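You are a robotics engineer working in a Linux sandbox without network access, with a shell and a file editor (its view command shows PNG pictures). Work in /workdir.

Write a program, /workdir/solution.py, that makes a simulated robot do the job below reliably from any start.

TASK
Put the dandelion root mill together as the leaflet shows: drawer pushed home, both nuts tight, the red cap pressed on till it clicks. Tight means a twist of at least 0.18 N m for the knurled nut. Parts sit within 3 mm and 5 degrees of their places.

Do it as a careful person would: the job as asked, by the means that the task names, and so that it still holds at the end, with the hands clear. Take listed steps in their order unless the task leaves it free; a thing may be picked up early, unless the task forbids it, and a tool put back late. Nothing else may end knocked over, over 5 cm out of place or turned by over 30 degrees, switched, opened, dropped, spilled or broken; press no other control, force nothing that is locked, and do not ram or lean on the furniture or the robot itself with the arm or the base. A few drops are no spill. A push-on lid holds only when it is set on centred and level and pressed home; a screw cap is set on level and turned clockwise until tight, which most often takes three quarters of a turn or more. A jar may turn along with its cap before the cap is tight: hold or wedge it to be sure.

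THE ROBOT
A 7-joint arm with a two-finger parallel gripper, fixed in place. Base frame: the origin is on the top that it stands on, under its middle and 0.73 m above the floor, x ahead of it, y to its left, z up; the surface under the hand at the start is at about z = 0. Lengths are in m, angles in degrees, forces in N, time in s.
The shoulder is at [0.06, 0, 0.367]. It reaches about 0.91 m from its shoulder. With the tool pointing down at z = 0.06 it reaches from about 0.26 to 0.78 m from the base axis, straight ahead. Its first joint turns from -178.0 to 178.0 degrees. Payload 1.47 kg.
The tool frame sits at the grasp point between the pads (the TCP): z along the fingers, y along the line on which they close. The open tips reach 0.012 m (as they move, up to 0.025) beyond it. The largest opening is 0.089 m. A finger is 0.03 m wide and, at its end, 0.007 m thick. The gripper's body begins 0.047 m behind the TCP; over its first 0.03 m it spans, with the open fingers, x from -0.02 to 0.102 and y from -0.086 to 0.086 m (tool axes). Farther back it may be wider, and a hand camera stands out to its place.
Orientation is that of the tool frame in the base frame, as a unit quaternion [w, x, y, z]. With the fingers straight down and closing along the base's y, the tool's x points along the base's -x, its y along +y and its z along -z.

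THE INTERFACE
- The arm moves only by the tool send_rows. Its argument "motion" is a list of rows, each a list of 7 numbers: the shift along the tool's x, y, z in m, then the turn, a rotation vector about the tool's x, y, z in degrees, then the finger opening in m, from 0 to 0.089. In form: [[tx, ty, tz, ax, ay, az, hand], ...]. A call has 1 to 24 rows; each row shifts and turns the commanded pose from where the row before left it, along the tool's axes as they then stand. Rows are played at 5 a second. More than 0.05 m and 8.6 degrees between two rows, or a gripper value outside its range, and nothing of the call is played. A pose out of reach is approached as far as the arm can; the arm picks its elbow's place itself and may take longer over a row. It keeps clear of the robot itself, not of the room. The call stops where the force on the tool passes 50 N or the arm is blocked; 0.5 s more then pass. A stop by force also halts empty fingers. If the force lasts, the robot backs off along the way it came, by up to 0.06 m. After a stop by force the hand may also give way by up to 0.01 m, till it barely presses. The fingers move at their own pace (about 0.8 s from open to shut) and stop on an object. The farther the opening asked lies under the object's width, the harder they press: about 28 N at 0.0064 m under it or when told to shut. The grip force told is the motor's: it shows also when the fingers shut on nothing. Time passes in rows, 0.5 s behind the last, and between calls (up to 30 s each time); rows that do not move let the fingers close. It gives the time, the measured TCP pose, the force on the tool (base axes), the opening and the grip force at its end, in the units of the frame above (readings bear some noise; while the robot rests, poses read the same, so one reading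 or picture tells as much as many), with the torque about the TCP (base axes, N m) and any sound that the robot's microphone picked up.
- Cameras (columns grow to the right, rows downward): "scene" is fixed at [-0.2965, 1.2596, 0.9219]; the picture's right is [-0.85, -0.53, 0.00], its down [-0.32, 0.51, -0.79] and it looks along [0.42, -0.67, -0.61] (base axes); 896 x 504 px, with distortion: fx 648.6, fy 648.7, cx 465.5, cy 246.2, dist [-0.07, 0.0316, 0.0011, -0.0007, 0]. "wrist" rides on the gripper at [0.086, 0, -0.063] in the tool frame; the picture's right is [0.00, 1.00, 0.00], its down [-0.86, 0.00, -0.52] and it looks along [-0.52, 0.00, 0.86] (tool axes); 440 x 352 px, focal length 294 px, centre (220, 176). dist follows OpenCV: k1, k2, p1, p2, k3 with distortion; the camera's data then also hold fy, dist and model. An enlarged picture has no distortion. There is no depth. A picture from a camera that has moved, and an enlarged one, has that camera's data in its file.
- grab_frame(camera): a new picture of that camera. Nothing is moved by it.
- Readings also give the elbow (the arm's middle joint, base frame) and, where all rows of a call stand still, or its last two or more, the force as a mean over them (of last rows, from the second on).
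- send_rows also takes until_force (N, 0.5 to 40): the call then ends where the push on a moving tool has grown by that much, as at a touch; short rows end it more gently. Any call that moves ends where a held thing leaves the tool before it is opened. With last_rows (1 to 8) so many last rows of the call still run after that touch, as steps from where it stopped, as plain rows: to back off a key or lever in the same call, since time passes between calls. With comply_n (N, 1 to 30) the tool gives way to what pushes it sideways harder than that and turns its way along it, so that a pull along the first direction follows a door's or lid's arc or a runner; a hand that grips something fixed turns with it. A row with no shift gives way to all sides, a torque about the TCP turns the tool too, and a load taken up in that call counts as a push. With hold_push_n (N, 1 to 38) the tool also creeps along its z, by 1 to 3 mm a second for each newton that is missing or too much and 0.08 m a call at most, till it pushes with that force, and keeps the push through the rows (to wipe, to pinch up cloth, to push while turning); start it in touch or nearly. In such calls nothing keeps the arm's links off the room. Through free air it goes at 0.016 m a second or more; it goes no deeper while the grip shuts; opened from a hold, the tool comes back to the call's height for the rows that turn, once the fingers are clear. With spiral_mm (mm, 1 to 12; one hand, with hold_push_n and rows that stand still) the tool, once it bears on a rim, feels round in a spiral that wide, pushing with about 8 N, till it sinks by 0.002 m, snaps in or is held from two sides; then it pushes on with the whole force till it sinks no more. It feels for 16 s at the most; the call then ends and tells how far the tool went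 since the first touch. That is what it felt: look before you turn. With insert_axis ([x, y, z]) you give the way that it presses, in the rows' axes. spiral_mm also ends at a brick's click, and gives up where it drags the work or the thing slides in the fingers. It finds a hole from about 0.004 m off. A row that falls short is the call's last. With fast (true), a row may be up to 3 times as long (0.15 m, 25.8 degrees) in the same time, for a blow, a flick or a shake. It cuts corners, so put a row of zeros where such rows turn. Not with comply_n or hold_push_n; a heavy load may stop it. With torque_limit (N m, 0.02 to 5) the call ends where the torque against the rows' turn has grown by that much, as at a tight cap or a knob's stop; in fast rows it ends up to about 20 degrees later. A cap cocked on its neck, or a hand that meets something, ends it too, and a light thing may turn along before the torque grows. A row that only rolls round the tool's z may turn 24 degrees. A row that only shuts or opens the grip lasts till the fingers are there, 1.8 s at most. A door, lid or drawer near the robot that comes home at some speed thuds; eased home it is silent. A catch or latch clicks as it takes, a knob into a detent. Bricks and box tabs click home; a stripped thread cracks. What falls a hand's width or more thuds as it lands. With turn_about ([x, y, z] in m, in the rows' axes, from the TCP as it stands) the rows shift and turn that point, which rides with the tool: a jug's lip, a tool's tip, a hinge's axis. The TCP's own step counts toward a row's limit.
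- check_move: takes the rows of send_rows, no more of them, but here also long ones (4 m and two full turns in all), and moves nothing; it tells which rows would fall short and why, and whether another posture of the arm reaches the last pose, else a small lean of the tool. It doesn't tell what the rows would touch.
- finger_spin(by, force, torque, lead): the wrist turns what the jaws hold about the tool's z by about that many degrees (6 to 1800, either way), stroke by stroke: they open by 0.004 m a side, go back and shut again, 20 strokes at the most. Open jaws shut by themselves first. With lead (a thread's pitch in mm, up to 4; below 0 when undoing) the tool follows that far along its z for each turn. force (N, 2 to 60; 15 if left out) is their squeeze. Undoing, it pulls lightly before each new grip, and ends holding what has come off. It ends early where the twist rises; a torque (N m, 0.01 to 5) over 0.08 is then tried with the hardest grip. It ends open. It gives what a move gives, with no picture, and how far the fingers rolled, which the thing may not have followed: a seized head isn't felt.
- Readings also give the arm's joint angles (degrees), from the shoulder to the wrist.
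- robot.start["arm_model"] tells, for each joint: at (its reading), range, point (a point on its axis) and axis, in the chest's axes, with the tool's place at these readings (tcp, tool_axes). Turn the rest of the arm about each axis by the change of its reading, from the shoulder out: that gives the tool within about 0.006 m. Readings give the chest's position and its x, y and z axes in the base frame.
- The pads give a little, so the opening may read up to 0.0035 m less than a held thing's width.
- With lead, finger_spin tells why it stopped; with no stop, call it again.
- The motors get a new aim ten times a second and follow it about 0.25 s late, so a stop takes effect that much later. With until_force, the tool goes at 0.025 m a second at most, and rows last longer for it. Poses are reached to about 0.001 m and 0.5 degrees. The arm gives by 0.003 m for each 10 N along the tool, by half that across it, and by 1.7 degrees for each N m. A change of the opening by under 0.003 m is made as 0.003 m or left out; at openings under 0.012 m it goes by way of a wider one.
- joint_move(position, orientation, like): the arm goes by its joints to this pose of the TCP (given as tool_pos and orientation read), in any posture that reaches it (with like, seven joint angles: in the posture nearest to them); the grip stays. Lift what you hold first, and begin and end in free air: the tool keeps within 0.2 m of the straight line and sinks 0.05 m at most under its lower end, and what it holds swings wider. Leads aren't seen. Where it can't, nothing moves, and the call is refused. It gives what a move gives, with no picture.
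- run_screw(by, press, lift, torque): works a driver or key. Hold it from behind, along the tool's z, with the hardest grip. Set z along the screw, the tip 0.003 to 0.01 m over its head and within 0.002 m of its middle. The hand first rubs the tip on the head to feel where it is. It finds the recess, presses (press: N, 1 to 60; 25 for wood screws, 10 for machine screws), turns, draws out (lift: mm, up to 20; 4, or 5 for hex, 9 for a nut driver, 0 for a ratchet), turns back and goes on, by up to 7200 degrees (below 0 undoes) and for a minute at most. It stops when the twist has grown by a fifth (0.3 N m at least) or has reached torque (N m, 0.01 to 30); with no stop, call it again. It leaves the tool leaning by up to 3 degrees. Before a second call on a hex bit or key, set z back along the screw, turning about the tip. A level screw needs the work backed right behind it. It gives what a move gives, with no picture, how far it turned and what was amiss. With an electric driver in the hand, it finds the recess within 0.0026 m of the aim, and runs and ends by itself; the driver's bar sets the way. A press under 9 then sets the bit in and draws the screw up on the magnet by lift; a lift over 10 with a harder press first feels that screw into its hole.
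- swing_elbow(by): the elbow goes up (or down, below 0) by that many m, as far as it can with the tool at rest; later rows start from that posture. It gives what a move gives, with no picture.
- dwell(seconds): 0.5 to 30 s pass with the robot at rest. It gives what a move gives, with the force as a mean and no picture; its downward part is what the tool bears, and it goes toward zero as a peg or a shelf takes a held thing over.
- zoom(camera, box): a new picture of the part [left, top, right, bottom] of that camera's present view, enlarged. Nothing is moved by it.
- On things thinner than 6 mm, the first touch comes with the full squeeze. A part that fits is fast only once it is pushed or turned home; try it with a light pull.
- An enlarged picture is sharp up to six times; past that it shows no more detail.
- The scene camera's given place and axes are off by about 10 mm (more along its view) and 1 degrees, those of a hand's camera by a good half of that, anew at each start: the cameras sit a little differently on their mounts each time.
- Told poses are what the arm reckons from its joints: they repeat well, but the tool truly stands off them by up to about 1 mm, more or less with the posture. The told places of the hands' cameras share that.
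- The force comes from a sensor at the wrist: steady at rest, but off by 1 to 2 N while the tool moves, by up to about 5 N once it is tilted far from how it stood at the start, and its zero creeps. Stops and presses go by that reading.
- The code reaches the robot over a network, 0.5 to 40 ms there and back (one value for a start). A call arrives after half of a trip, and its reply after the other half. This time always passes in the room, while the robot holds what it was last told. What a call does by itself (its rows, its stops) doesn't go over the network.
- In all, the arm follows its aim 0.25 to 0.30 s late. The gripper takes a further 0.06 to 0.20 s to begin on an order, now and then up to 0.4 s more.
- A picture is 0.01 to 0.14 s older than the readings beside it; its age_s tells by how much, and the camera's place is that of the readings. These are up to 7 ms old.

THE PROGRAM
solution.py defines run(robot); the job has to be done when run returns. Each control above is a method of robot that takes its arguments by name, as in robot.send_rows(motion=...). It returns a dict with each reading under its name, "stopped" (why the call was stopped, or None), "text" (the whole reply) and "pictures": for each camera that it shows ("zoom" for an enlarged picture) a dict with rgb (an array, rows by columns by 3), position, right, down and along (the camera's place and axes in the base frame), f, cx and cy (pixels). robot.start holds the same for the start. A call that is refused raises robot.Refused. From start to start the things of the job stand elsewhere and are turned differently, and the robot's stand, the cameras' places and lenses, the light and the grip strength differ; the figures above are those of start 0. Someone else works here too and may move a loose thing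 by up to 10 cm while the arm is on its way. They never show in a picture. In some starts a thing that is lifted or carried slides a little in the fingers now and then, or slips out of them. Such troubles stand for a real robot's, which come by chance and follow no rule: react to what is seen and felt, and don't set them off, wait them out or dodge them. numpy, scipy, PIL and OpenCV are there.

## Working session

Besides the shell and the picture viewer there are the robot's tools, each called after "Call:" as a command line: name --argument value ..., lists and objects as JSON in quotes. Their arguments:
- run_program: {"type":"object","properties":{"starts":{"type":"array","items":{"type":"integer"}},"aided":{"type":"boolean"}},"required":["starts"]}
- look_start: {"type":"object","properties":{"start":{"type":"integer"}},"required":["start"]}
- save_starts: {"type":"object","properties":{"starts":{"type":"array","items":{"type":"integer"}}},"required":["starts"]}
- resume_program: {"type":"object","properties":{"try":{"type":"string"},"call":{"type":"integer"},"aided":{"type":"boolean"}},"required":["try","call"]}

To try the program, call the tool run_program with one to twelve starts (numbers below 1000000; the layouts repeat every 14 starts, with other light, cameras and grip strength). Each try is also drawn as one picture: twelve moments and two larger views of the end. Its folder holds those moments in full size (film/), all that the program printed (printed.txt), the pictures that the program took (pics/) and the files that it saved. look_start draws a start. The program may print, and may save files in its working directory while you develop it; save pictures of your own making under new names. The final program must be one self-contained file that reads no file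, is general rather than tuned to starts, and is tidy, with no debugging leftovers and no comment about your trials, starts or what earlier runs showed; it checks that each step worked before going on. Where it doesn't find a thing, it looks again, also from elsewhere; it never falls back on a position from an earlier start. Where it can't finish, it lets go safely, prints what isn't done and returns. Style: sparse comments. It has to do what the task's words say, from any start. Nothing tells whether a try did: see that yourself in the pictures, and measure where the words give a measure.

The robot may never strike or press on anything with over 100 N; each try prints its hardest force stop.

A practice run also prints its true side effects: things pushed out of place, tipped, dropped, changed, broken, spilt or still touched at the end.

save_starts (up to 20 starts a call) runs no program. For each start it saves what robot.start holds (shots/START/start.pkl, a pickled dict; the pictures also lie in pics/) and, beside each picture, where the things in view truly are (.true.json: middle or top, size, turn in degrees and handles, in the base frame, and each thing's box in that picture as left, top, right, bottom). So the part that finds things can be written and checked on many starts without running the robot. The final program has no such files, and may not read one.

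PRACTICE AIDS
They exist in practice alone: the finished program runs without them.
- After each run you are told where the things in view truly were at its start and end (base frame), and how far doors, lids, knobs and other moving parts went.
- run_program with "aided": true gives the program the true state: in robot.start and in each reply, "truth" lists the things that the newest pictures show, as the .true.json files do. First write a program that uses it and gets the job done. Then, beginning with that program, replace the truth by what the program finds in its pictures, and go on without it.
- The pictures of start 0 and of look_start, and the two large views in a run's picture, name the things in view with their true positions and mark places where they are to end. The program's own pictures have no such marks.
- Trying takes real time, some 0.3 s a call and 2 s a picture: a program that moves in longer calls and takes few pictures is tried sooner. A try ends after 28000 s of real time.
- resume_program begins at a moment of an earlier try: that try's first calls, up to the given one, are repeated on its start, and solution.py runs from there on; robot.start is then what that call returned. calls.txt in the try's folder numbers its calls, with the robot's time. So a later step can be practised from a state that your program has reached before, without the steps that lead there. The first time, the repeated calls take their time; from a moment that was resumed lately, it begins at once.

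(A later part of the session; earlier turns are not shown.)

Call:
run_program --starts '[2,5,9,12]' --aided true

```text
start 2: the program ran to its end; ended at 141 s after 61 calls; force stops 0; side effects: none; picture: runs/041_start2/film.png
truly, at the start (base frame, m): grounds drawer middle [0.312, 0.133, 0.024], turned 157.0 degrees; ring burr middle [0.772, 0.16, 0.011], turned -78.0 degrees; burr spindle middle [0.538, 0.352, 0.073], turned 7.0 degrees; mill hopper middle [0.16, 0.406, 0.023], turned 25.0 degrees; bearing bridge middle [0.531, 0.239, 0.01], turned 28.0 degrees; spacer collar middle [0.008, 0.283, 0.008], turned -77.0 degrees; mill crank middle [0.654, 0.368, 0.017], turned 119.0 degrees; knurled nut middle [0.692, 0.239, 0.008], turned -32.0 degrees; knurled nut middle [0.466, 0.101, 0.008], turned -10.0 degrees; spindle cap middle [0.088, 0.31, 0.009], turned 91.0 degrees; spindle holder middle [0.538, 0.352, 0.01], turned 7.0 degrees; mill leaflet middle [0.686, 0.56, 0.133], turned 1.0 degrees
truly, at the end (base frame, m): grounds drawer middle [0.312, 0.133, 0.024], turned 157.0 degrees; ring burr middle [0.772, 0.16, 0.011], turned -78.0 degrees; burr spindle middle [0.538, 0.352, 0.073], turned 7.0 degrees; mill hopper middle [0.16, 0.406, 0.023], turned 25.0 degrees; bearing bridge middle [0.531, 0.239, 0.01], turned 28.0 degrees; spacer collar middle [0.008, 0.283, 0.008], turned -77.0 degrees; mill crank middle [0.654, 0.368, 0.017], turned 119.0 degrees; knurled nut middle [0.692, 0.239, 0.008], turned -32.0 degrees; knurled nut middle [0.466, 0.101, 0.008], turned -10.0 degrees; spindle cap middle [0.088, 0.31, 0.009], turned 91.0 degrees; spindle holder middle [0.538, 0.352, 0.01], turned 7.0 degrees; mill leaflet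 middle [0.686, 0.56, 0.133], turned 1.0 degrees
0 0.27 | 1 0.28 | 2 0.33 | 3 0.33 | 4 0.71 [383. 375.] 0 [697. 545.] 2 | 5 0.71 [380. 380.] 0 [699. 552.] 1 | 6 0.65 [376. 384.] 0 [694. 552.] 2 | 
The mill is put together.

start 5: the program ran to its end; ended at 735 s after 287 calls; force stops 1, the hardest at 133 N; side effects: none; picture: runs/041_start5/film.png
truly, at the start (base frame, m): grounds drawer middle [0.344, -0.14, 0.024], turned -20.0 degrees; ring burr middle [0.707, -0.331, 0.011], turned 6.0 degrees; burr spindle middle [0.73, -0.197, 0.073], turned -53.0 degrees; mill hopper middle [0.487, 0.059, 0.023], turned 35.0 degrees; bearing bridge middle [0.608, -0.325, 0.01], turned 33.0 degrees; spacer collar middle [0.336, 0.081, 0.008], turned 151.0 degrees; mill crank middle [0.534, -0.216, 0.017], turned -58.0 degrees; knurled nut middle [0.459, -0.091, 0.008], turned 116.0 degrees; knurled nut middle [0.488, -0.257, 0.008], turned 131.0 degrees; spindle cap middle [0.552, 0.156, 0.009], turned 58.0 degrees
truly, at the end (base frame, m): grounds drawer middle [0.344, -0.14, 0.024], turned -20.0 degrees; ring burr middle [0.707, -0.331, 0.011], turned 6.0 degrees; burr spindle middle [0.73, -0.197, 0.073], turned -53.0 degrees; mill hopper middle [0.487, 0.059, 0.023], turned 35.0 degrees; bearing bridge middle [0.608, -0.325, 0.01], turned 33.0 degrees; spacer collar middle [0.336, 0.081, 0.008], turned 151.0 degrees; mill crank middle [0.534, -0.216, 0.017], turned -58.0 degrees; knurled nut middle [0.459, -0.091, 0.008], turned 116.0 degrees; knurled nut middle [0.488, -0.257, 0.008], turned 131.0 degrees; spindle cap middle [0.552, 0.156, 0.009], turned 58.0 degrees
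0 0.24 | 1 0.79 [587. -69.] -45 [ 657. -476.] -135 | 2 0.73 [586. -71.] -45 [868. -96.] -42 | 3 0.73 [587. -75.] -45 [872. -98.] -41 | 4 0.62 [590. -76.] -45 [751. -82.] -170 | 5 0.41 | 6 0.38 | 
finding the mill: the arm didn't get where it was sent (out of reach)
0 0.24 | 1 0.82 [588. -69.] -45 [ 657. -476.] -135 | 2 0.75 [586. -72.] -45 [869. -96.] -42 | 3 0.74 [587. -75.] -45 [872. -99.] -41 | 4 0.63 [590. -78.] -45 [ 873. -105.] -43 | 5 0.45 | 6 0.39 | 
finding the mill: the arm didn't get where it was sent (out of reach)
0 0.24 | 1 0.8 [587. -69.] -45 [ 656. -475.] -135 | 2 0.77 [586. -72.] -45 [868. -97.] -42 | 3 0.72 [587. -75.] -45 [872. -98.] -41 | 4 0.58 [591. -77.] -45 [752. -83.] -170 | 5 0.4 | 6 0.36 | 
finding the mill: the arm didn't get where it was sent (out of reach)
0 0.27 | 1 0.76 [588. -68.] -45 [ 657. -477.] -135 | 2 0.76 [586. -72.] -45 [868. -97.] -42 | 3 0.73 [587. -76.] -45 [872. -98.] -41 | 4 0.56 [592. -77.] -45 [753. -83.] -170 | 5 0.44 | 6 0.36 | 
finding the mill: the arm didn't get where it was sent (out of reach)
0 0.22 | 1 0.8 [587. -69.] -45 [ 656. -477.] -135 | 2 0.75 [586. -73.] -45 [868. -98.] -42 | 3 0.73 [587. -75.] -45 [872. -98.] -41 | 4 0.62 [591. -77.] -45 [751. -83.] -170 | 5 0.4 | 6 0.38 | 
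finding the mill: the arm didn't get where it was sent (stopped in row 24: the force on the tool passed its limit at 133 N (the readings are from after the stop); the commanded pose is now the measured one)
0 0.34 | 1 0.8 [587. -69.] -45 [ 656. -477.] -135 | 2 0.73 [586. -72.] -45 [868. -97.] -42 | 3 0.74 [587. -74.] -45 [872. -97.] -41 | 4 0.59 [591. -78.] -45 [757. -83.] -170 | 5 0.4 | 6 0.36 | 
finding the mill: the arm didn't get where it was sent (out of reach)
Not done: finding the mill

start 9: the program ran to its end; ended at 139 s after 59 calls; force stops 0; side effects: none; picture: runs/041_start9/film.png
truly, at the start (base frame, m): grounds drawer middle [0.226, 0.147, 0.024], turned -5.0 degrees; ring burr middle [0.44, 0.084, 0.011], turned -134.0 degrees; burr spindle middle [0.506, 0.32, 0.073], turned 14.0 degrees; mill hopper middle [0.207, 0.459, 0.023], turned 161.0 degrees; bearing bridge middle [0.616, 0.196, 0.01], turned 156.0 degrees; spacer collar middle [0.206, 0.278, 0.008], turned 143.0 degrees; mill crank middle [0.656, 0.393, 0.017], turned 9.0 degrees; knurled nut middle [0.507, 0.408, 0.008], turned -74.0 degrees; knurled nut middle [0.755, 0.27, 0.008], turned 158.0 degrees; spindle cap middle [0.054, 0.464, 0.009], turned -179.0 degrees; flower sign middle [-0.075, 0.365, 0.038], turned 0.0 degrees; lettuce sign middle [-0.075, 0.309, 0.038], turned 0.0 degrees; leaf sign middle [-0.135, 0.365, 0.038], turned 0.0 degrees; root sign middle [-0.135, 0.309, 0.038], turned 0.0 degrees; sign holder middle [-0.105, 0.337, 0.01], turned 0.0 degrees
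truly, at the end (base frame, m): grounds drawer middle [0.226, 0.147, 0.024], turned -5.0 degrees; ring burr middle [0.44, 0.084, 0.011], turned -134.0 degrees; burr spindle middle [0.506, 0.32, 0.073], turned 14.0 degrees; mill hopper middle [0.207, 0.459, 0.023], turned 161.0 degrees; bearing bridge middle [0.616, 0.196, 0.01], turned 156.0 degrees; spacer collar middle [0.206, 0.278, 0.008], turned 143.0 degrees; mill crank middle [0.656, 0.393, 0.017], turned 9.0 degrees; knurled nut middle [0.507, 0.408, 0.008], turned -74.0 degrees; knurled nut middle [0.755, 0.27, 0.008], turned 158.0 degrees; spindle cap middle [0.054, 0.464, 0.009], turned -179.0 degrees; spindle holder middle [0.506, 0.32, 0.01], turned 14.0 degrees; mill leaflet middle [0.645, 0.544, 0.133], turned 1.0 degrees
0 0.27 | 1 0.28 | 2 0.33 | 3 0.33 | 4 0.76 [376. 319.] 0 [649. 526.] 0 | 5 0.72 [376. 322.] 0 [650. 527.] 1 | 6 0.77 [374. 325.] 0 [649. 525.] 1 | 
The mill is put together.

start 12: the program ran to its end; ended at 139 s after 61 calls; force stops 0; side effects: none; picture: runs/041_start12/film.png
truly, at the start (base frame, m): grounds drawer middle [0.07, 0.446, 0.024], turned -109.0 degrees; ring burr middle [0.499, 0.216, 0.011], turned 161.0 degrees; burr spindle middle [0.451, 0.399, 0.073], turned 2.0 degrees; mill hopper middle [0.195, 0.409, 0.023], turned -12.0 degrees; bearing bridge middle [0.62, 0.213, 0.01], turned -36.0 degrees; spacer collar middle [0.329, 0.158, 0.008], turned 59.0 degrees; mill crank middle [0.559, 0.374, 0.017], turned 130.0 degrees; knurled nut middle [0.712, 0.344, 0.008], turned 156.0 degrees; knurled nut middle [0.342, 0.213, 0.008], turned 17.0 degrees; spindle cap middle [0.046, 0.286, 0.009], turned 92.0 degrees; flower sign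 middle [-0.125, 0.415, 0.038], turned 0.0 degrees; lettuce sign middle [-0.125, 0.359, 0.038], turned 0.0 degrees; leaf sign middle [-0.185, 0.415, 0.038], turned 0.0 degrees; root sign middle [-0.185, 0.359, 0.038], turned 0.0 degrees; sign holder middle [-0.155, 0.387, 0.01], turned 0.0 degrees; lettuce heart middle [-0.12, 0.242, 0.014], turned 84.0 degrees
truly, at the end (base frame, m): grounds drawer middle [0.07, 0.446, 0.024], turned -109.0 degrees; ring burr middle [0.499, 0.216, 0.011], turned 161.0 degrees; burr spindle middle [0.451, 0.399, 0.073], turned 2.0 degrees; mill hopper middle [0.195, 0.409, 0.023], turned -12.0 degrees; bearing bridge middle [0.62, 0.213, 0.01], turned -36.0 degrees; spacer collar middle [0.329, 0.158, 0.008], turned 59.0 degrees; mill crank middle [0.559, 0.374, 0.017], turned 130.0 degrees; knurled nut middle [0.712, 0.344, 0.008], turned 156.0 degrees; knurled nut middle [0.342, 0.213, 0.008], turned 17.0 degrees; spindle cap middle [0.046, 0.286, 0.009], turned 92.0 degrees; spindle holder middle [0.451, 0.399, 0.01], turned 2.0 degrees; mill leaflet middle [0.635, 0.583, 0.133], turned 3.0 degrees
0 0.21 | 1 0.25 | 2 0.29 | 3 0.37 | 4 0.71 [319. 374.] 0 [634. 566.] 3 | 5 0.7 [318. 373.] 0 [642. 564.] 3 | 6 0.67 [317. 372.] 0 [636. 566.] 3 | 
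The mill is put together.
```

```bash
cd /workdir; cut -c1-230 runs/041_start5/log.txt | head -60; cat src/c_vision.py
```

```text
0 == finding the mill (t=0 real=0)
43 send_r24 m=[-662.9 89. 819.6] F=[0.2 -1.1 -0.5] Tz=-0.01 g=88.9 out of reach, approached as far as the arm can: row 7 (row 7: the arm is stretched; short by 0.037 m and 0.0 degrees)
44 send_r24 m=[-97.6 211.6 531.7] F=[-0.1 -0.9 0.1] Tz=-0.05 g=88.9 out of reach, approached as far as the arm can: row 23 (row 23: the arm is stretched; short by 0.007 m and 1.0 degrees)
45 TROUBLE the arm didn't get where it was sent (out of reach)
45 recover
46 == finding the mill (t=115 real=201)
89 send_r24 m=[-661.9 88.5 820] F=[-0.1 -1.2 -0.5] Tz=-0.04 g=88.9 out of reach, approached as far as the arm can: row 7 (row 7: the arm is stretched; short by 0.036 m and 0.0 degrees)
90 send_r24 m=[-106.1 245.5 515.6] F=[0.1 -0.8 -0.2] Tz=-0.02 g=88.9 out of reach, approached as far as the arm can: row 24 (row 24: the arm is stretched; short by 0.03 m and 2.0 degrees)
91 TROUBLE the arm didn't get where it was sent (out of reach)
91 recover
94 TROUBLE the arm didn't get where it was sent (out of reach)
96 == finding the mill (t=238 real=359)
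139 send_r24 m=[-660.6 88.6 819.1] F=[-0.5 -1.8 -0.5] Tz=-0.09 g=88.9 out of reach, approached as far as the arm can: row 7 (row 7: the arm is stretched; short by 0.037 m and 0.0 degrees)
140 send_r24 m=[-97.5 212.6 532.] F=[-0.3 -1. -0.6] Tz=-0.05 g=88.9 out of reach, approached as far as the arm can: row 23 (row 23: the arm is stretched; short by 0.011 m and 1.0 degrees)
141 TROUBLE the arm didn't get where it was sent (out of reach)
141 recover
144 TROUBLE the arm didn't get where it was sent (out of reach)
146 == finding the mill (t=361 real=507)
189 send_r24 m=[-660.8 89.1 820.2] F=[0.2 -1.5 -0.4] Tz=-0.03 g=88.9 out of reach, approached as far as the arm can: row 7 (row 7: the arm is stretched; short by 0.037 m and 0.0 degrees)
190 send_r24 m=[-98.1 211.8 533.] F=[0.1 -0.9 0.1] Tz=-0.02 g=88.9 out of reach, approached as far as the arm can: row 23 (row 23: the arm is stretched; short by 0.011 m and 1.0 degrees)
191 TROUBLE the arm didn't get where it was sent (out of reach)
191 recover
192 == finding the mill (t=485 real=660)
235 send_r24 m=[-662. 90.2 820.1] F=[-0.6 -1.1 -0.1] Tz=-0.08 g=88.9 out of reach, approached as far as the arm can: row 7 (row 7: the arm is stretched; short by 0.037 m and 0.0 degrees)
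236 send_r24 m=[-129.8 270.1 464.9] F=[5.6 -6.4 -8.9] Tz=-0.08 g=88.9 out of reach, approached as far as the arm can: row 24 (row 24: the arm is stretched; short by 0.017 m and 1.0 degrees) | stops so far: 1, the hardest at 133 N 
236 TROUBLE the arm didn't get where it was sent (stopped in row 24: the force on the tool passed its limit at 133 N (the readings are from after the stop); the commanded pose is now the measured one)
236 recover
237 dwell m=[-142. 268.9 496.1] F=[-0.6 -0.9 0.1] Tz=-0.06 g=88.9 stops so far: 1, the hardest at 133 N
238 send_r24 m=[-141.1 269.7 536.5] F=[-0.3 -2.4 0.8] Tz=-0.16 g=88.9 out of reach, approached as far as the arm can: row 2 (row 2: the arm is stretched; short by 0.036 m and 0.0 degrees) | stops so far: 1, the hardest at 133 N
238 TROUBLE the arm didn't get where it was sent (out of reach)
240 joint_ m=[-197.5 149.2 340.3] F=[-0.8 -0.6 0.8] Tz=0.01 g=88.9 stops so far: 1, the hardest at 133 N
240 == finding the mill (t=615 real=832)
242 joint_ m=[-152.5 -57.2 419.8] F=[-0.4 -0.6 0.9] Tz=-0.01 g=88.9 stops so far: 1, the hardest at 133 N
244 joint_ m=[-582.2 17.5 420.3] F=[-1. -0.6 0.6] Tz=0.01 g=88.9 stops so far: 1, the hardest at 133 N
246 joint_ m=[-75.8 -485.6 420] F=[-1.1 -0.6 0.7] Tz=0.0 g=88.9 stops so far: 1, the hardest at 133 N
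248 joint_ m=[-3.8 -565.2 601.5] F=[-1.3 -0.9 0.3] Tz=0.14 g=88.9 stops so far: 1, the hardest at 133 N
253 joint_ m=[57.7 -366.5 599.9] F=[-1.7 -1.7 -0.1] Tz=0.17 g=88.9 stops so far: 1, the hardest at 133 N
258 joint_ m=[29.8 -160.7 599.6] F=[-1.9 -2.2 -0.4] Tz=0.13 g=88.9 stops so far: 1, the hardest at 133 N
263 joint_ m=[-82.5 14.7 600.1] F=[-1.7 -2.1 -0.2] Tz=0.02 g=88.9 stops so far: 1, the hardest at 133 N
268 joint_ m=[-256.8 125.7 600.8] F=[-1.8 -2.2 -0.7] Tz=-0.09 g=88.9 stops so far: 1, the hardest at 133 N
273 joint_ m=[-463.4 151.5 600.1] F=[-1.1 -2.1 -0.2] Tz=-0.11 g=88.9 stops so far: 1, the hardest at 133 N
278 joint_ m=[-660.9 90.4 600.2] F=[-0.7 -1.4 0] Tz=-0.13 g=88.9 stops so far: 1, the hardest at 133 N
283 send_r24 m=[-662.1 88.6 820] F=[-0.6 -1.1 -0.3] Tz=-0.1 g=88.9 out of reach, approached as far as the arm can: row 7 (row 7: the arm is stretched; short by 0.037 m and 0.0 degrees) | stops so far: 1, the hardest at 133 N
284 send_r24 m=[-105.4 244.8 514.] F=[-0.6 -1. 0.4] Tz=-0.08 g=88.9 out of reach, approached as far as the arm can: row 24 (row 24: the arm is stretched; short by 0.026 m and 2.0 degrees) | stops so far: 1, the hardest at 133 N
285 send_r2 m=[-105.5 244.9 513.8] F=[-0.5 -1.1 0.3] Tz=-0.09 g=88.9 stops so far: 1, the hardest at 133 N
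285 TROUBLE the arm didn't get where it was sent (out of reach)
285 recover
286 dwell m=[-105.5 244.9 513.9] F=[-0.6 -1. 0.3] Tz=-0.08 g=88.9 stops so far: 1, the hardest at 133 N
287 send_r1 m=[-105.5 244.9 513.9] F=[-0.6 -1.1 0.3] Tz=-0.09 g=88.9 stops so far: 1, the hardest at 133 N
287 end t 734.9 real 996 MB 572

# ---------------------------------------------------------------- pictures

class View:
    """A picture and its camera. `mount` is the camera's true pose relative to its told one."""

    def __init__(self, picture, mount=None, screens=()):
        rgb = np.asarray(picture["rgb"], np.float32)
        self.f, self.centre = picture["f"], np.array([picture["cx"], picture["cy"]])
        if picture.get("dist") is not None:
            lens = np.array([[self.f, 0, self.centre[0]], [0, picture["fy"], self.centre[1]], [0, 0, 1]])
            ideal = np.array([[self.f, 0, self.centre[0]], [0, self.f, self.centre[1]], [0, 0, 1]])
            rgb = cv2.undistort(rgb, lens, np.array(picture["dist"], float), None, ideal)
        self.picture, self.image = picture, cv2.GaussianBlur(rgb, (0, 0), 0.6) + 20
        self.size = np.array(rgb.shape[1::-1])
        axes = np.array([picture["right"], picture["down"], picture["along"]]).T
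        self.told = frame(np.array(picture["position"]) * 1000, Rotation.from_matrix(axes).as_matrix())
        self.mount = np.eye(4) if mount is None else mount
        self.screens = list(screens)

    @property
    def pose(self):
        return self.told @ self.mount

    @property
    def eye(self):
        return self.pose[:3, 3]

    def project(self, points, pose=None):
        local = apply(inverse(self.pose if pose is None else pose), points)
        return local[..., :2] / np.maximum(local[..., 2:], 1.0) * self.f + self.centre - 0.5

    def holds(self, pixels, margin=2):
        return ((pixels >= margin) & (pixels <= self.size - 1 - margin)).all(-1)

    def shows(self, points, others=()):
        seen = self.holds(self.project(points))
        for model, pose in [*self.screens, *others]:
            if seen.any():
                back = inverse(pose)
                seen[seen] = ~model.blocks(apply(back, points[seen]), apply(back, self.eye))
        return seen

    def sample(self, pixels):
        maps = np.ascontiguousarray(pixels, np.float32).reshape(len(pixels), -1, 2)
        values = cv2.remap(self.image, maps, None, cv2.INTER_LINEAR, borderMode=cv2.BORDER_REPLICATE)
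        return values.reshape(*pixels.shape[:-1], 3)


class Trace:
    """The visible edges of one model in one view, and where the picture has edges near them."""

    def __init__(self, view, model, pose, others=()):
        self.view = view
        points, tangents = model.edges(apply(inverse(pose), view.eye))
        seen = view.shows(apply(pose, points), others)
        self.points, self.tangents, self.share = points[seen], tangents[seen], seen.mean()

    def match(self, pose, reach):
        view, world = self.view, apply(pose, self.points)
        pixels = view.project(world)
        along = unit(view.project(apply(pose, self.points + 0.1 * self.tangents)) - pixels)
        self.normals = along[:, ::-1] * (1, -1)
        self.grain = np.linalg.norm(world - view.eye, axis=1).mean() / view.f
        self.reach = max(reach, 2 * self.grain)
        span = np.ceil(self.reach / self.grain) + 2
        steps = np.arange(-span, span + 0.1, 0.5)
        lines = pixels[:, None] + steps[None, :, None] * self.normals[:, None]
        strips = [view.sample(lines + k * along[:, None]) for k in (-1.5, 0, 1.5)]
        profile = np.mean(strips, 0)
        across = np.linalg.norm(profile[:, 2:] - profile[:, :-2], axis=2)
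        lengthwise = np.linalg.norm(strips[2] - strips[0], axis=2)[:, 2:-2] / 3
        before, here, after = across[:, :-2], across[:, 1:-1], across[:, 2:]
        contrast = here / profile[:, 2:-2].mean(2)
        peak = (here >= before) & (here > after) & (contrast > 0.015) & (here > 2 * lengthwise)
        peak &= view.holds(lines[:, 2:-2], 1)
        offsets = steps[2:-2] + 0.25 * (before - after) / np.minimum(before - 2 * here + after, -1e-6)
        merit = peak * contrast / (contrast + 0.08) * np.exp(-(offsets * self.grain / self.reach) ** 2)
        best = (np.arange(len(pixels)), merit.argmax(1))
        self.strength = peak[best] * contrast[best] / (contrast[best] + 0.05)
        self.targets = pixels + np.where(peak[best], offsets[best], 0)[:, None] * self.normals

    def errors(self, pose, camera=None):
        pixels = self.view.project(apply(pose, self.points), camera)
        return ((pixels - self.targets) * self.normals).sum(1) * self.grain

    def agrees(self, pose):
        return (self.strength > 0.3) & (np.abs(self.errors(pose)) < max(0.8 * self.grain, 0.35))


def solve(residuals, traces, x, spreads):
    """One robust Gauss-Newton round from x; `spreads` tells how far each unknown is likely to lie from zero."""
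    weights = np.concatenate([t.strength * 20 / (len(t.points) + 40) / (0.05 + 0.2 * t.grain) ** 2 for t in traces])
    widths = np.concatenate([np.full(len(t.points), 0.6 * t.reach) for t in traces])
    base, prior = residuals(x), 1 / np.square(spreads)
    jacobian = np.array([residuals(x + 0.01 * d) - base for d in np.eye(len(x))]).T / 0.01
    step = np.zeros(len(x))
    for _ in range(8):
        w = weights / (1 + ((base + jacobian @ step) / widths) ** 2) ** 2
        step = -np.linalg.solve(jacobian.T @ (jacobian * w[:, None]) + np.diag(prior), jacobian.T @ (w * base) + prior * x)
    return x + step


def agreement(traces, pose):
    return float(np.concatenate([t.agrees(pose) for t in traces]).mean())


SHARE = itemgetter(1)


def crosswise(step):
    return [(0, 0), (-step, 0), (step, 0), (0, -step), (0, step)]


def fit(model, pose, views, reach=4.0, spreads=FLAT, others=(), about=None):
    """Moves a model onto the pictures' edges; gives its pose and the share of its edges that were met.

    `spreads` holds its freedom to shift and to turn, in the frame `about` (its own by default).
    """
    about = pose if about is None else about
    local = inverse(about) @ pose

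    def moved(d):
        return about @ frame(d[:3], d[3:]) @ local

    x, traces = np.zeros(6), []
    for k, r in enumerate([reach, reach] + [r for r in (12, 8, 5, 3, 2, 1.2, 0.8, 0.6) if r < reach]):
        if k % 3 == 0:
            traces = [t for t in (Trace(v, model, moved(x), others) for v in views) if len(t.points) > 8]
        if not traces:
            return pose, 0.0
        for t in traces:
            t.match(moved(x), r)
        x = solve(lambda d: np.concatenate([t.errors(moved(d)) for t in traces]), traces, x, spreads)
    return moved(x), agreement(traces, moved(x))


def fit_mount(mill, sightings, mount):
    """Fits the mill and the hand camera's mounting together; `mount` is changed in place.

    sightings: views, each with the mill's pose as fitted to it alone.
    """
    x, spreads = np.zeros(12), (30, 30, 1, FIXED, FIXED, 20, 8, 8, 20, 1, 1, 1)
    for reach in (1.5, 1.5, 1.2, 0.8, 0.6):
        traces = [Trace(view, IRONWORK, pose) for view, pose in sightings]
        for t, (_, pose) in zip(traces, sightings):
            t.match(pose, reach)

        def residuals(d):
            return np.concatenate([t.errors(mill @ frame(d[:3], d[3:6]), t.view.told @ frame(d[6:9], d[9:])) for t in traces])

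        for width in (50, 10, 3, reach):
            for t in traces:
                t.reach = width
            x = solve(residuals, traces, x, spreads)
        mount[:] = frame(x[6:9], x[9:])
        sightings = [(view, mill @ frame(x[:3], x[3:6])) for view, _ in sightings]
    return sightings[0][1], agreement(traces, sightings[0][1])


# ---------------------------------------------------------------- searching

CELL = 1.5


def likeness(colour, rgb, bench):
    """How well colours suit a named one, from 0 to 1. They are judged against the bench's, whatever the light."""
    c = np.log(rgb / bench)
    light, red, yellow = c.mean(-1), c[..., 0] - c[..., 1], c[..., 1] - c[..., 2]
    margin = {
        "red": lambda: np.minimum((red - 0.12) / 0.04, (0.1 - yellow) / 0.04),
        "brown": lambda: np.minimum((-0.2 - light) / 0.08, (red - 0.01) / 0.02),
        "cherry": lambda: np.minimum((red - 0.05) / 0.02, (0.1 - yellow) / 0.04),
        "pine": lambda: np.minimum((red + yellow - 0.03) / 0.03, (light + 0.45) / 0.08),
        "iron": lambda: np.minimum((-0.06 - red - yellow) / 0.03, (0.2 - light) / 0.08),
        "pale": lambda: np.minimum((-0.03 - red - yellow) / 0.03, (light + 0.05) / 0.1),
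        "steel": lambda: (-0.03 - red - yellow) / 0.03,
        "brass": lambda: np.maximum((yellow - 0.17) / 0.05, (light - 0.35) / 0.08),
    }[colour]()
    return 1 / (1 + np.exp(-np.clip(margin, -20, 20)))


class Plan:
    """A view laid flat at any height, over a square of the bench."""

    def __init__(self, view, middle, half):
        self.view = view
        ticks = np.arange(-half, half + CELL, CELL)
        grid = np.stack(np.meshgrid(middle[0] + ticks, middle[1] + ticks), -1).astype(np.float32)
        inside = view.holds(view.project(np.dstack([grid, np.full(grid.shape[:2], 30.0)])), -10)
        rows, columns = np.flatnonzero(inside.any(1)), np.flatnonzero(inside.any(0))
        self.grid = grid[rows[0]:rows[-1] + 1, columns[0]:columns[-1] + 1] if inside.sum() > 100 else None

    def layer(self, z, skip):
        """The colours, and the edges' directions as doubled angles, at every skip-th cell."""
        pixels = self.view.project(np.dstack([self.grid, np.full(self.grid.shape[:2], float(z))]))
        rgb = self.view.sample(pixels)
        smooth = cv2.GaussianBlur(np.log(rgb), (0, 0), 0.6)
        gx, gy = (cv2.Sobel(smooth, cv2.CV_32F, *d, scale=1 / 8) for d in ((1, 0), (0, 1)))
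        field = np.dstack([(gy * gy - gx * gx).sum(2), -2 * (gx * gy).sum(2)])
        field *= (self.view.holds(pixels) / ((gx * gx + gy * gy).sum(2) + 0.06 ** 2))[..., None]
        field = cv2.GaussianBlur(field.astype(np.float32), (0, 0), 0.3 + 0.4 * skip)
        return rgb[::skip, ::skip], field[::skip, ::skip].copy()


def correlate(image, points, values, skip):
    cells = np.round(points[:, :2] / (CELL * skip)).astype(int)
    half = np.abs(cells).max()
    kernel = np.zeros((2 * half + 1,) * 2, np.float32)
    np.add.at(kernel, (cells[:, 1] + half, cells[:, 0] + half), values)
    return cv2.filter2D(np.asarray(image, np.float32), -1, kernel, borderType=cv2.BORDER_CONSTANT)


def search(kind, plan, bench=None, count=3, yaws=None, floor=0.0):
    """The poses where a kind's outline and colour match a plan best."""
    if plan.grid is None:
        return []
    skip = 2 if kind.model.radius > 45 else 1
    grid, middle = plan.grid[::skip, ::skip], kind.model.middle * (1, 1, 0)
    if yaws is None:
        yaws = np.arange(0, kind.period, 5 * (3 - skip)) if kind.period else [0]
    total = sum(len(points) for _, points, _ in kind.outline)
    fields = [plan.layer(floor + z, skip)[1] for z, _, _ in kind.outline]
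    if kind.paint:
        spots = np.array(kind.paint[1], float) - middle
        painted = likeness(kind.paint[0], plan.layer(floor + round(spots[:, 2].mean()), skip)[0], bench)
    best, best_yaw = np.zeros(grid.shape[:2]), np.zeros(grid.shape[:2])
    for yaw in yaws:
        score = 0
        for field, (_, points, tangents) in zip(fields, kind.outline):
            turned = apply(at(yaw=yaw), points - middle)
            doubled = 2 * (np.arctan2(tangents[:, 1], tangents[:, 0]) + np.radians(yaw))
            score += correlate(field[..., 0], turned, np.cos(doubled) / total, skip)
            score += correlate(field[..., 1], turned, np.sin(doubled) / total, skip)
        if kind.paint:
            score *= correlate(painted, apply(at(yaw=yaw), spots), 1 / len(spots), skip)
        best_yaw[score > best] = yaw
        best = np.maximum(best, score)
    poses = []
    while len(poses) < count and best.max() > 0.06:
        cell = np.unravel_index(best.argmax(), best.shape)
        poses.append(at(*grid[cell], floor, best_yaw[cell]) @ frame(-middle))
        best[np.linalg.norm(grid - grid[cell], axis=2) < 0.6 * kind.model.radius + 6] = 0
    return poses


def rate(kind, pose, view, bench, others):
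    """Fits a guess in one view; gives its merit and pose. The merit is None where the view shows too little of it."""
    if Trace(view, kind.model, pose, others).share < 0.6:
        return None, pose
    pose, share = fit(kind.model, pose, [view], 3, kind.freedom, others)
    spots = apply(pose, kind.paint[1])
    spots = spots[view.shows(spots, others)]
    painted = likeness(kind.paint[0], view.sample(view.project(spots)), bench).mean() if len(spots) else 0.5
    return float(share * (0.4 + 0.6 * painted)), pose


def sightings_of(kind, plans, bench, others):
    """The places where a kind may stand, best first, each with its mean merit in the views that show it."""
    found, middle = [], np.mean(kind.paint[1], 0)
    turns = [frame(middle, (0, 0, yaw)) @ frame(-middle) for yaw in kind.mistakes]
    for plan in plans:
        for guess in [g @ turn for g in search(kind, plan, bench) for turn in turns]:
            if any(apart(guess, pose) < 6 and merit > 0.55 for merit, pose in found):
                continue
            if any(overlap(kind.model, guess, *other) for other in others):
                continue
            merit, guess = rate(kind, guess, plan.view, bench, others)
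            if merit and merit > 0.3:
                rated = [rate(kind, guess, p.view, bench, others)[0] for p in plans if p is not plan]
                found.append((float(np.mean([merit] + [m for m in rated if m is not None])), guess))
    return sorted(found, key=lambda f: -f[0])


LOOSE = (30, 30, 10, 1.5, 1.5, 20)


def find_mill(view, middle, half, yaws=None):
    """The best fit of the mill in one view, with its share of met edges. The camera's told height may be far off."""
    plan = Plan(view, middle, half)
    guesses = [pose for floor in (-20, 0, 20) for pose in search(MILL, plan, None, 1 if yaws else 2, yaws, floor)]
    fits = [fit(MILL.model, pose @ at(yaw=yaw), [view], 6, LOOSE) for pose in guesses for yaw in (0, 90, 180, 270)]
    return max(fits, key=SHARE, default=(None, 0.0))


def find_leaflet(view, near):
    """The leaning white board: where the inside of its border is brightest against the outside."""
    slant = unit([0, 145, 265])
    border = [((x, h), (0, k)) for x in np.linspace(-180, 180, 7) for h, k in ((0, -1), (302, 1))]
    border += [((k * 210, h), (k, 0)) for h in np.linspace(30, 270, 6) for k in (-1, 1)]
    bands = np.array([[(x + 14 * s * dx) * np.array([1, 0, 0]) + (h + 14 * s * dh) * slant for (x, h), (dx, dh) in border]
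                      for s in (-1, 1)])
    pale = np.log(cv2.dilate(view.image.min(2), np.ones((3, 3))))
    ticks = np.arange(-450, 451, 12)
    places = np.array([near + (x, y, 0) for x in ticks for y in ticks if np.hypot(x, y) < 450])
    best = (0.0, None)
    for yaw in range(0, 360, 4):
        pixels = view.project(places[:, None, None] + apply(at(yaw=yaw), bands))
        columns, rows = np.clip(pixels, 0, view.size - 1).astype(int).transpose(3, 0, 1, 2)
        steps = np.minimum(pale[rows, columns][:, 0] - pale[rows, columns][:, 1], 0.35) * view.holds(pixels).all(1)
        k = steps.mean(1).argmax()
        best = max(best, (steps[k].mean(), at(*places[k], yaw)), key=lambda b: b[0])
    return fit(LEAFLET, best[1], [view], 15, (30, 30, FIXED, FIXED, FIXED, 10))[0] if best[0] > 0.15 else None
```

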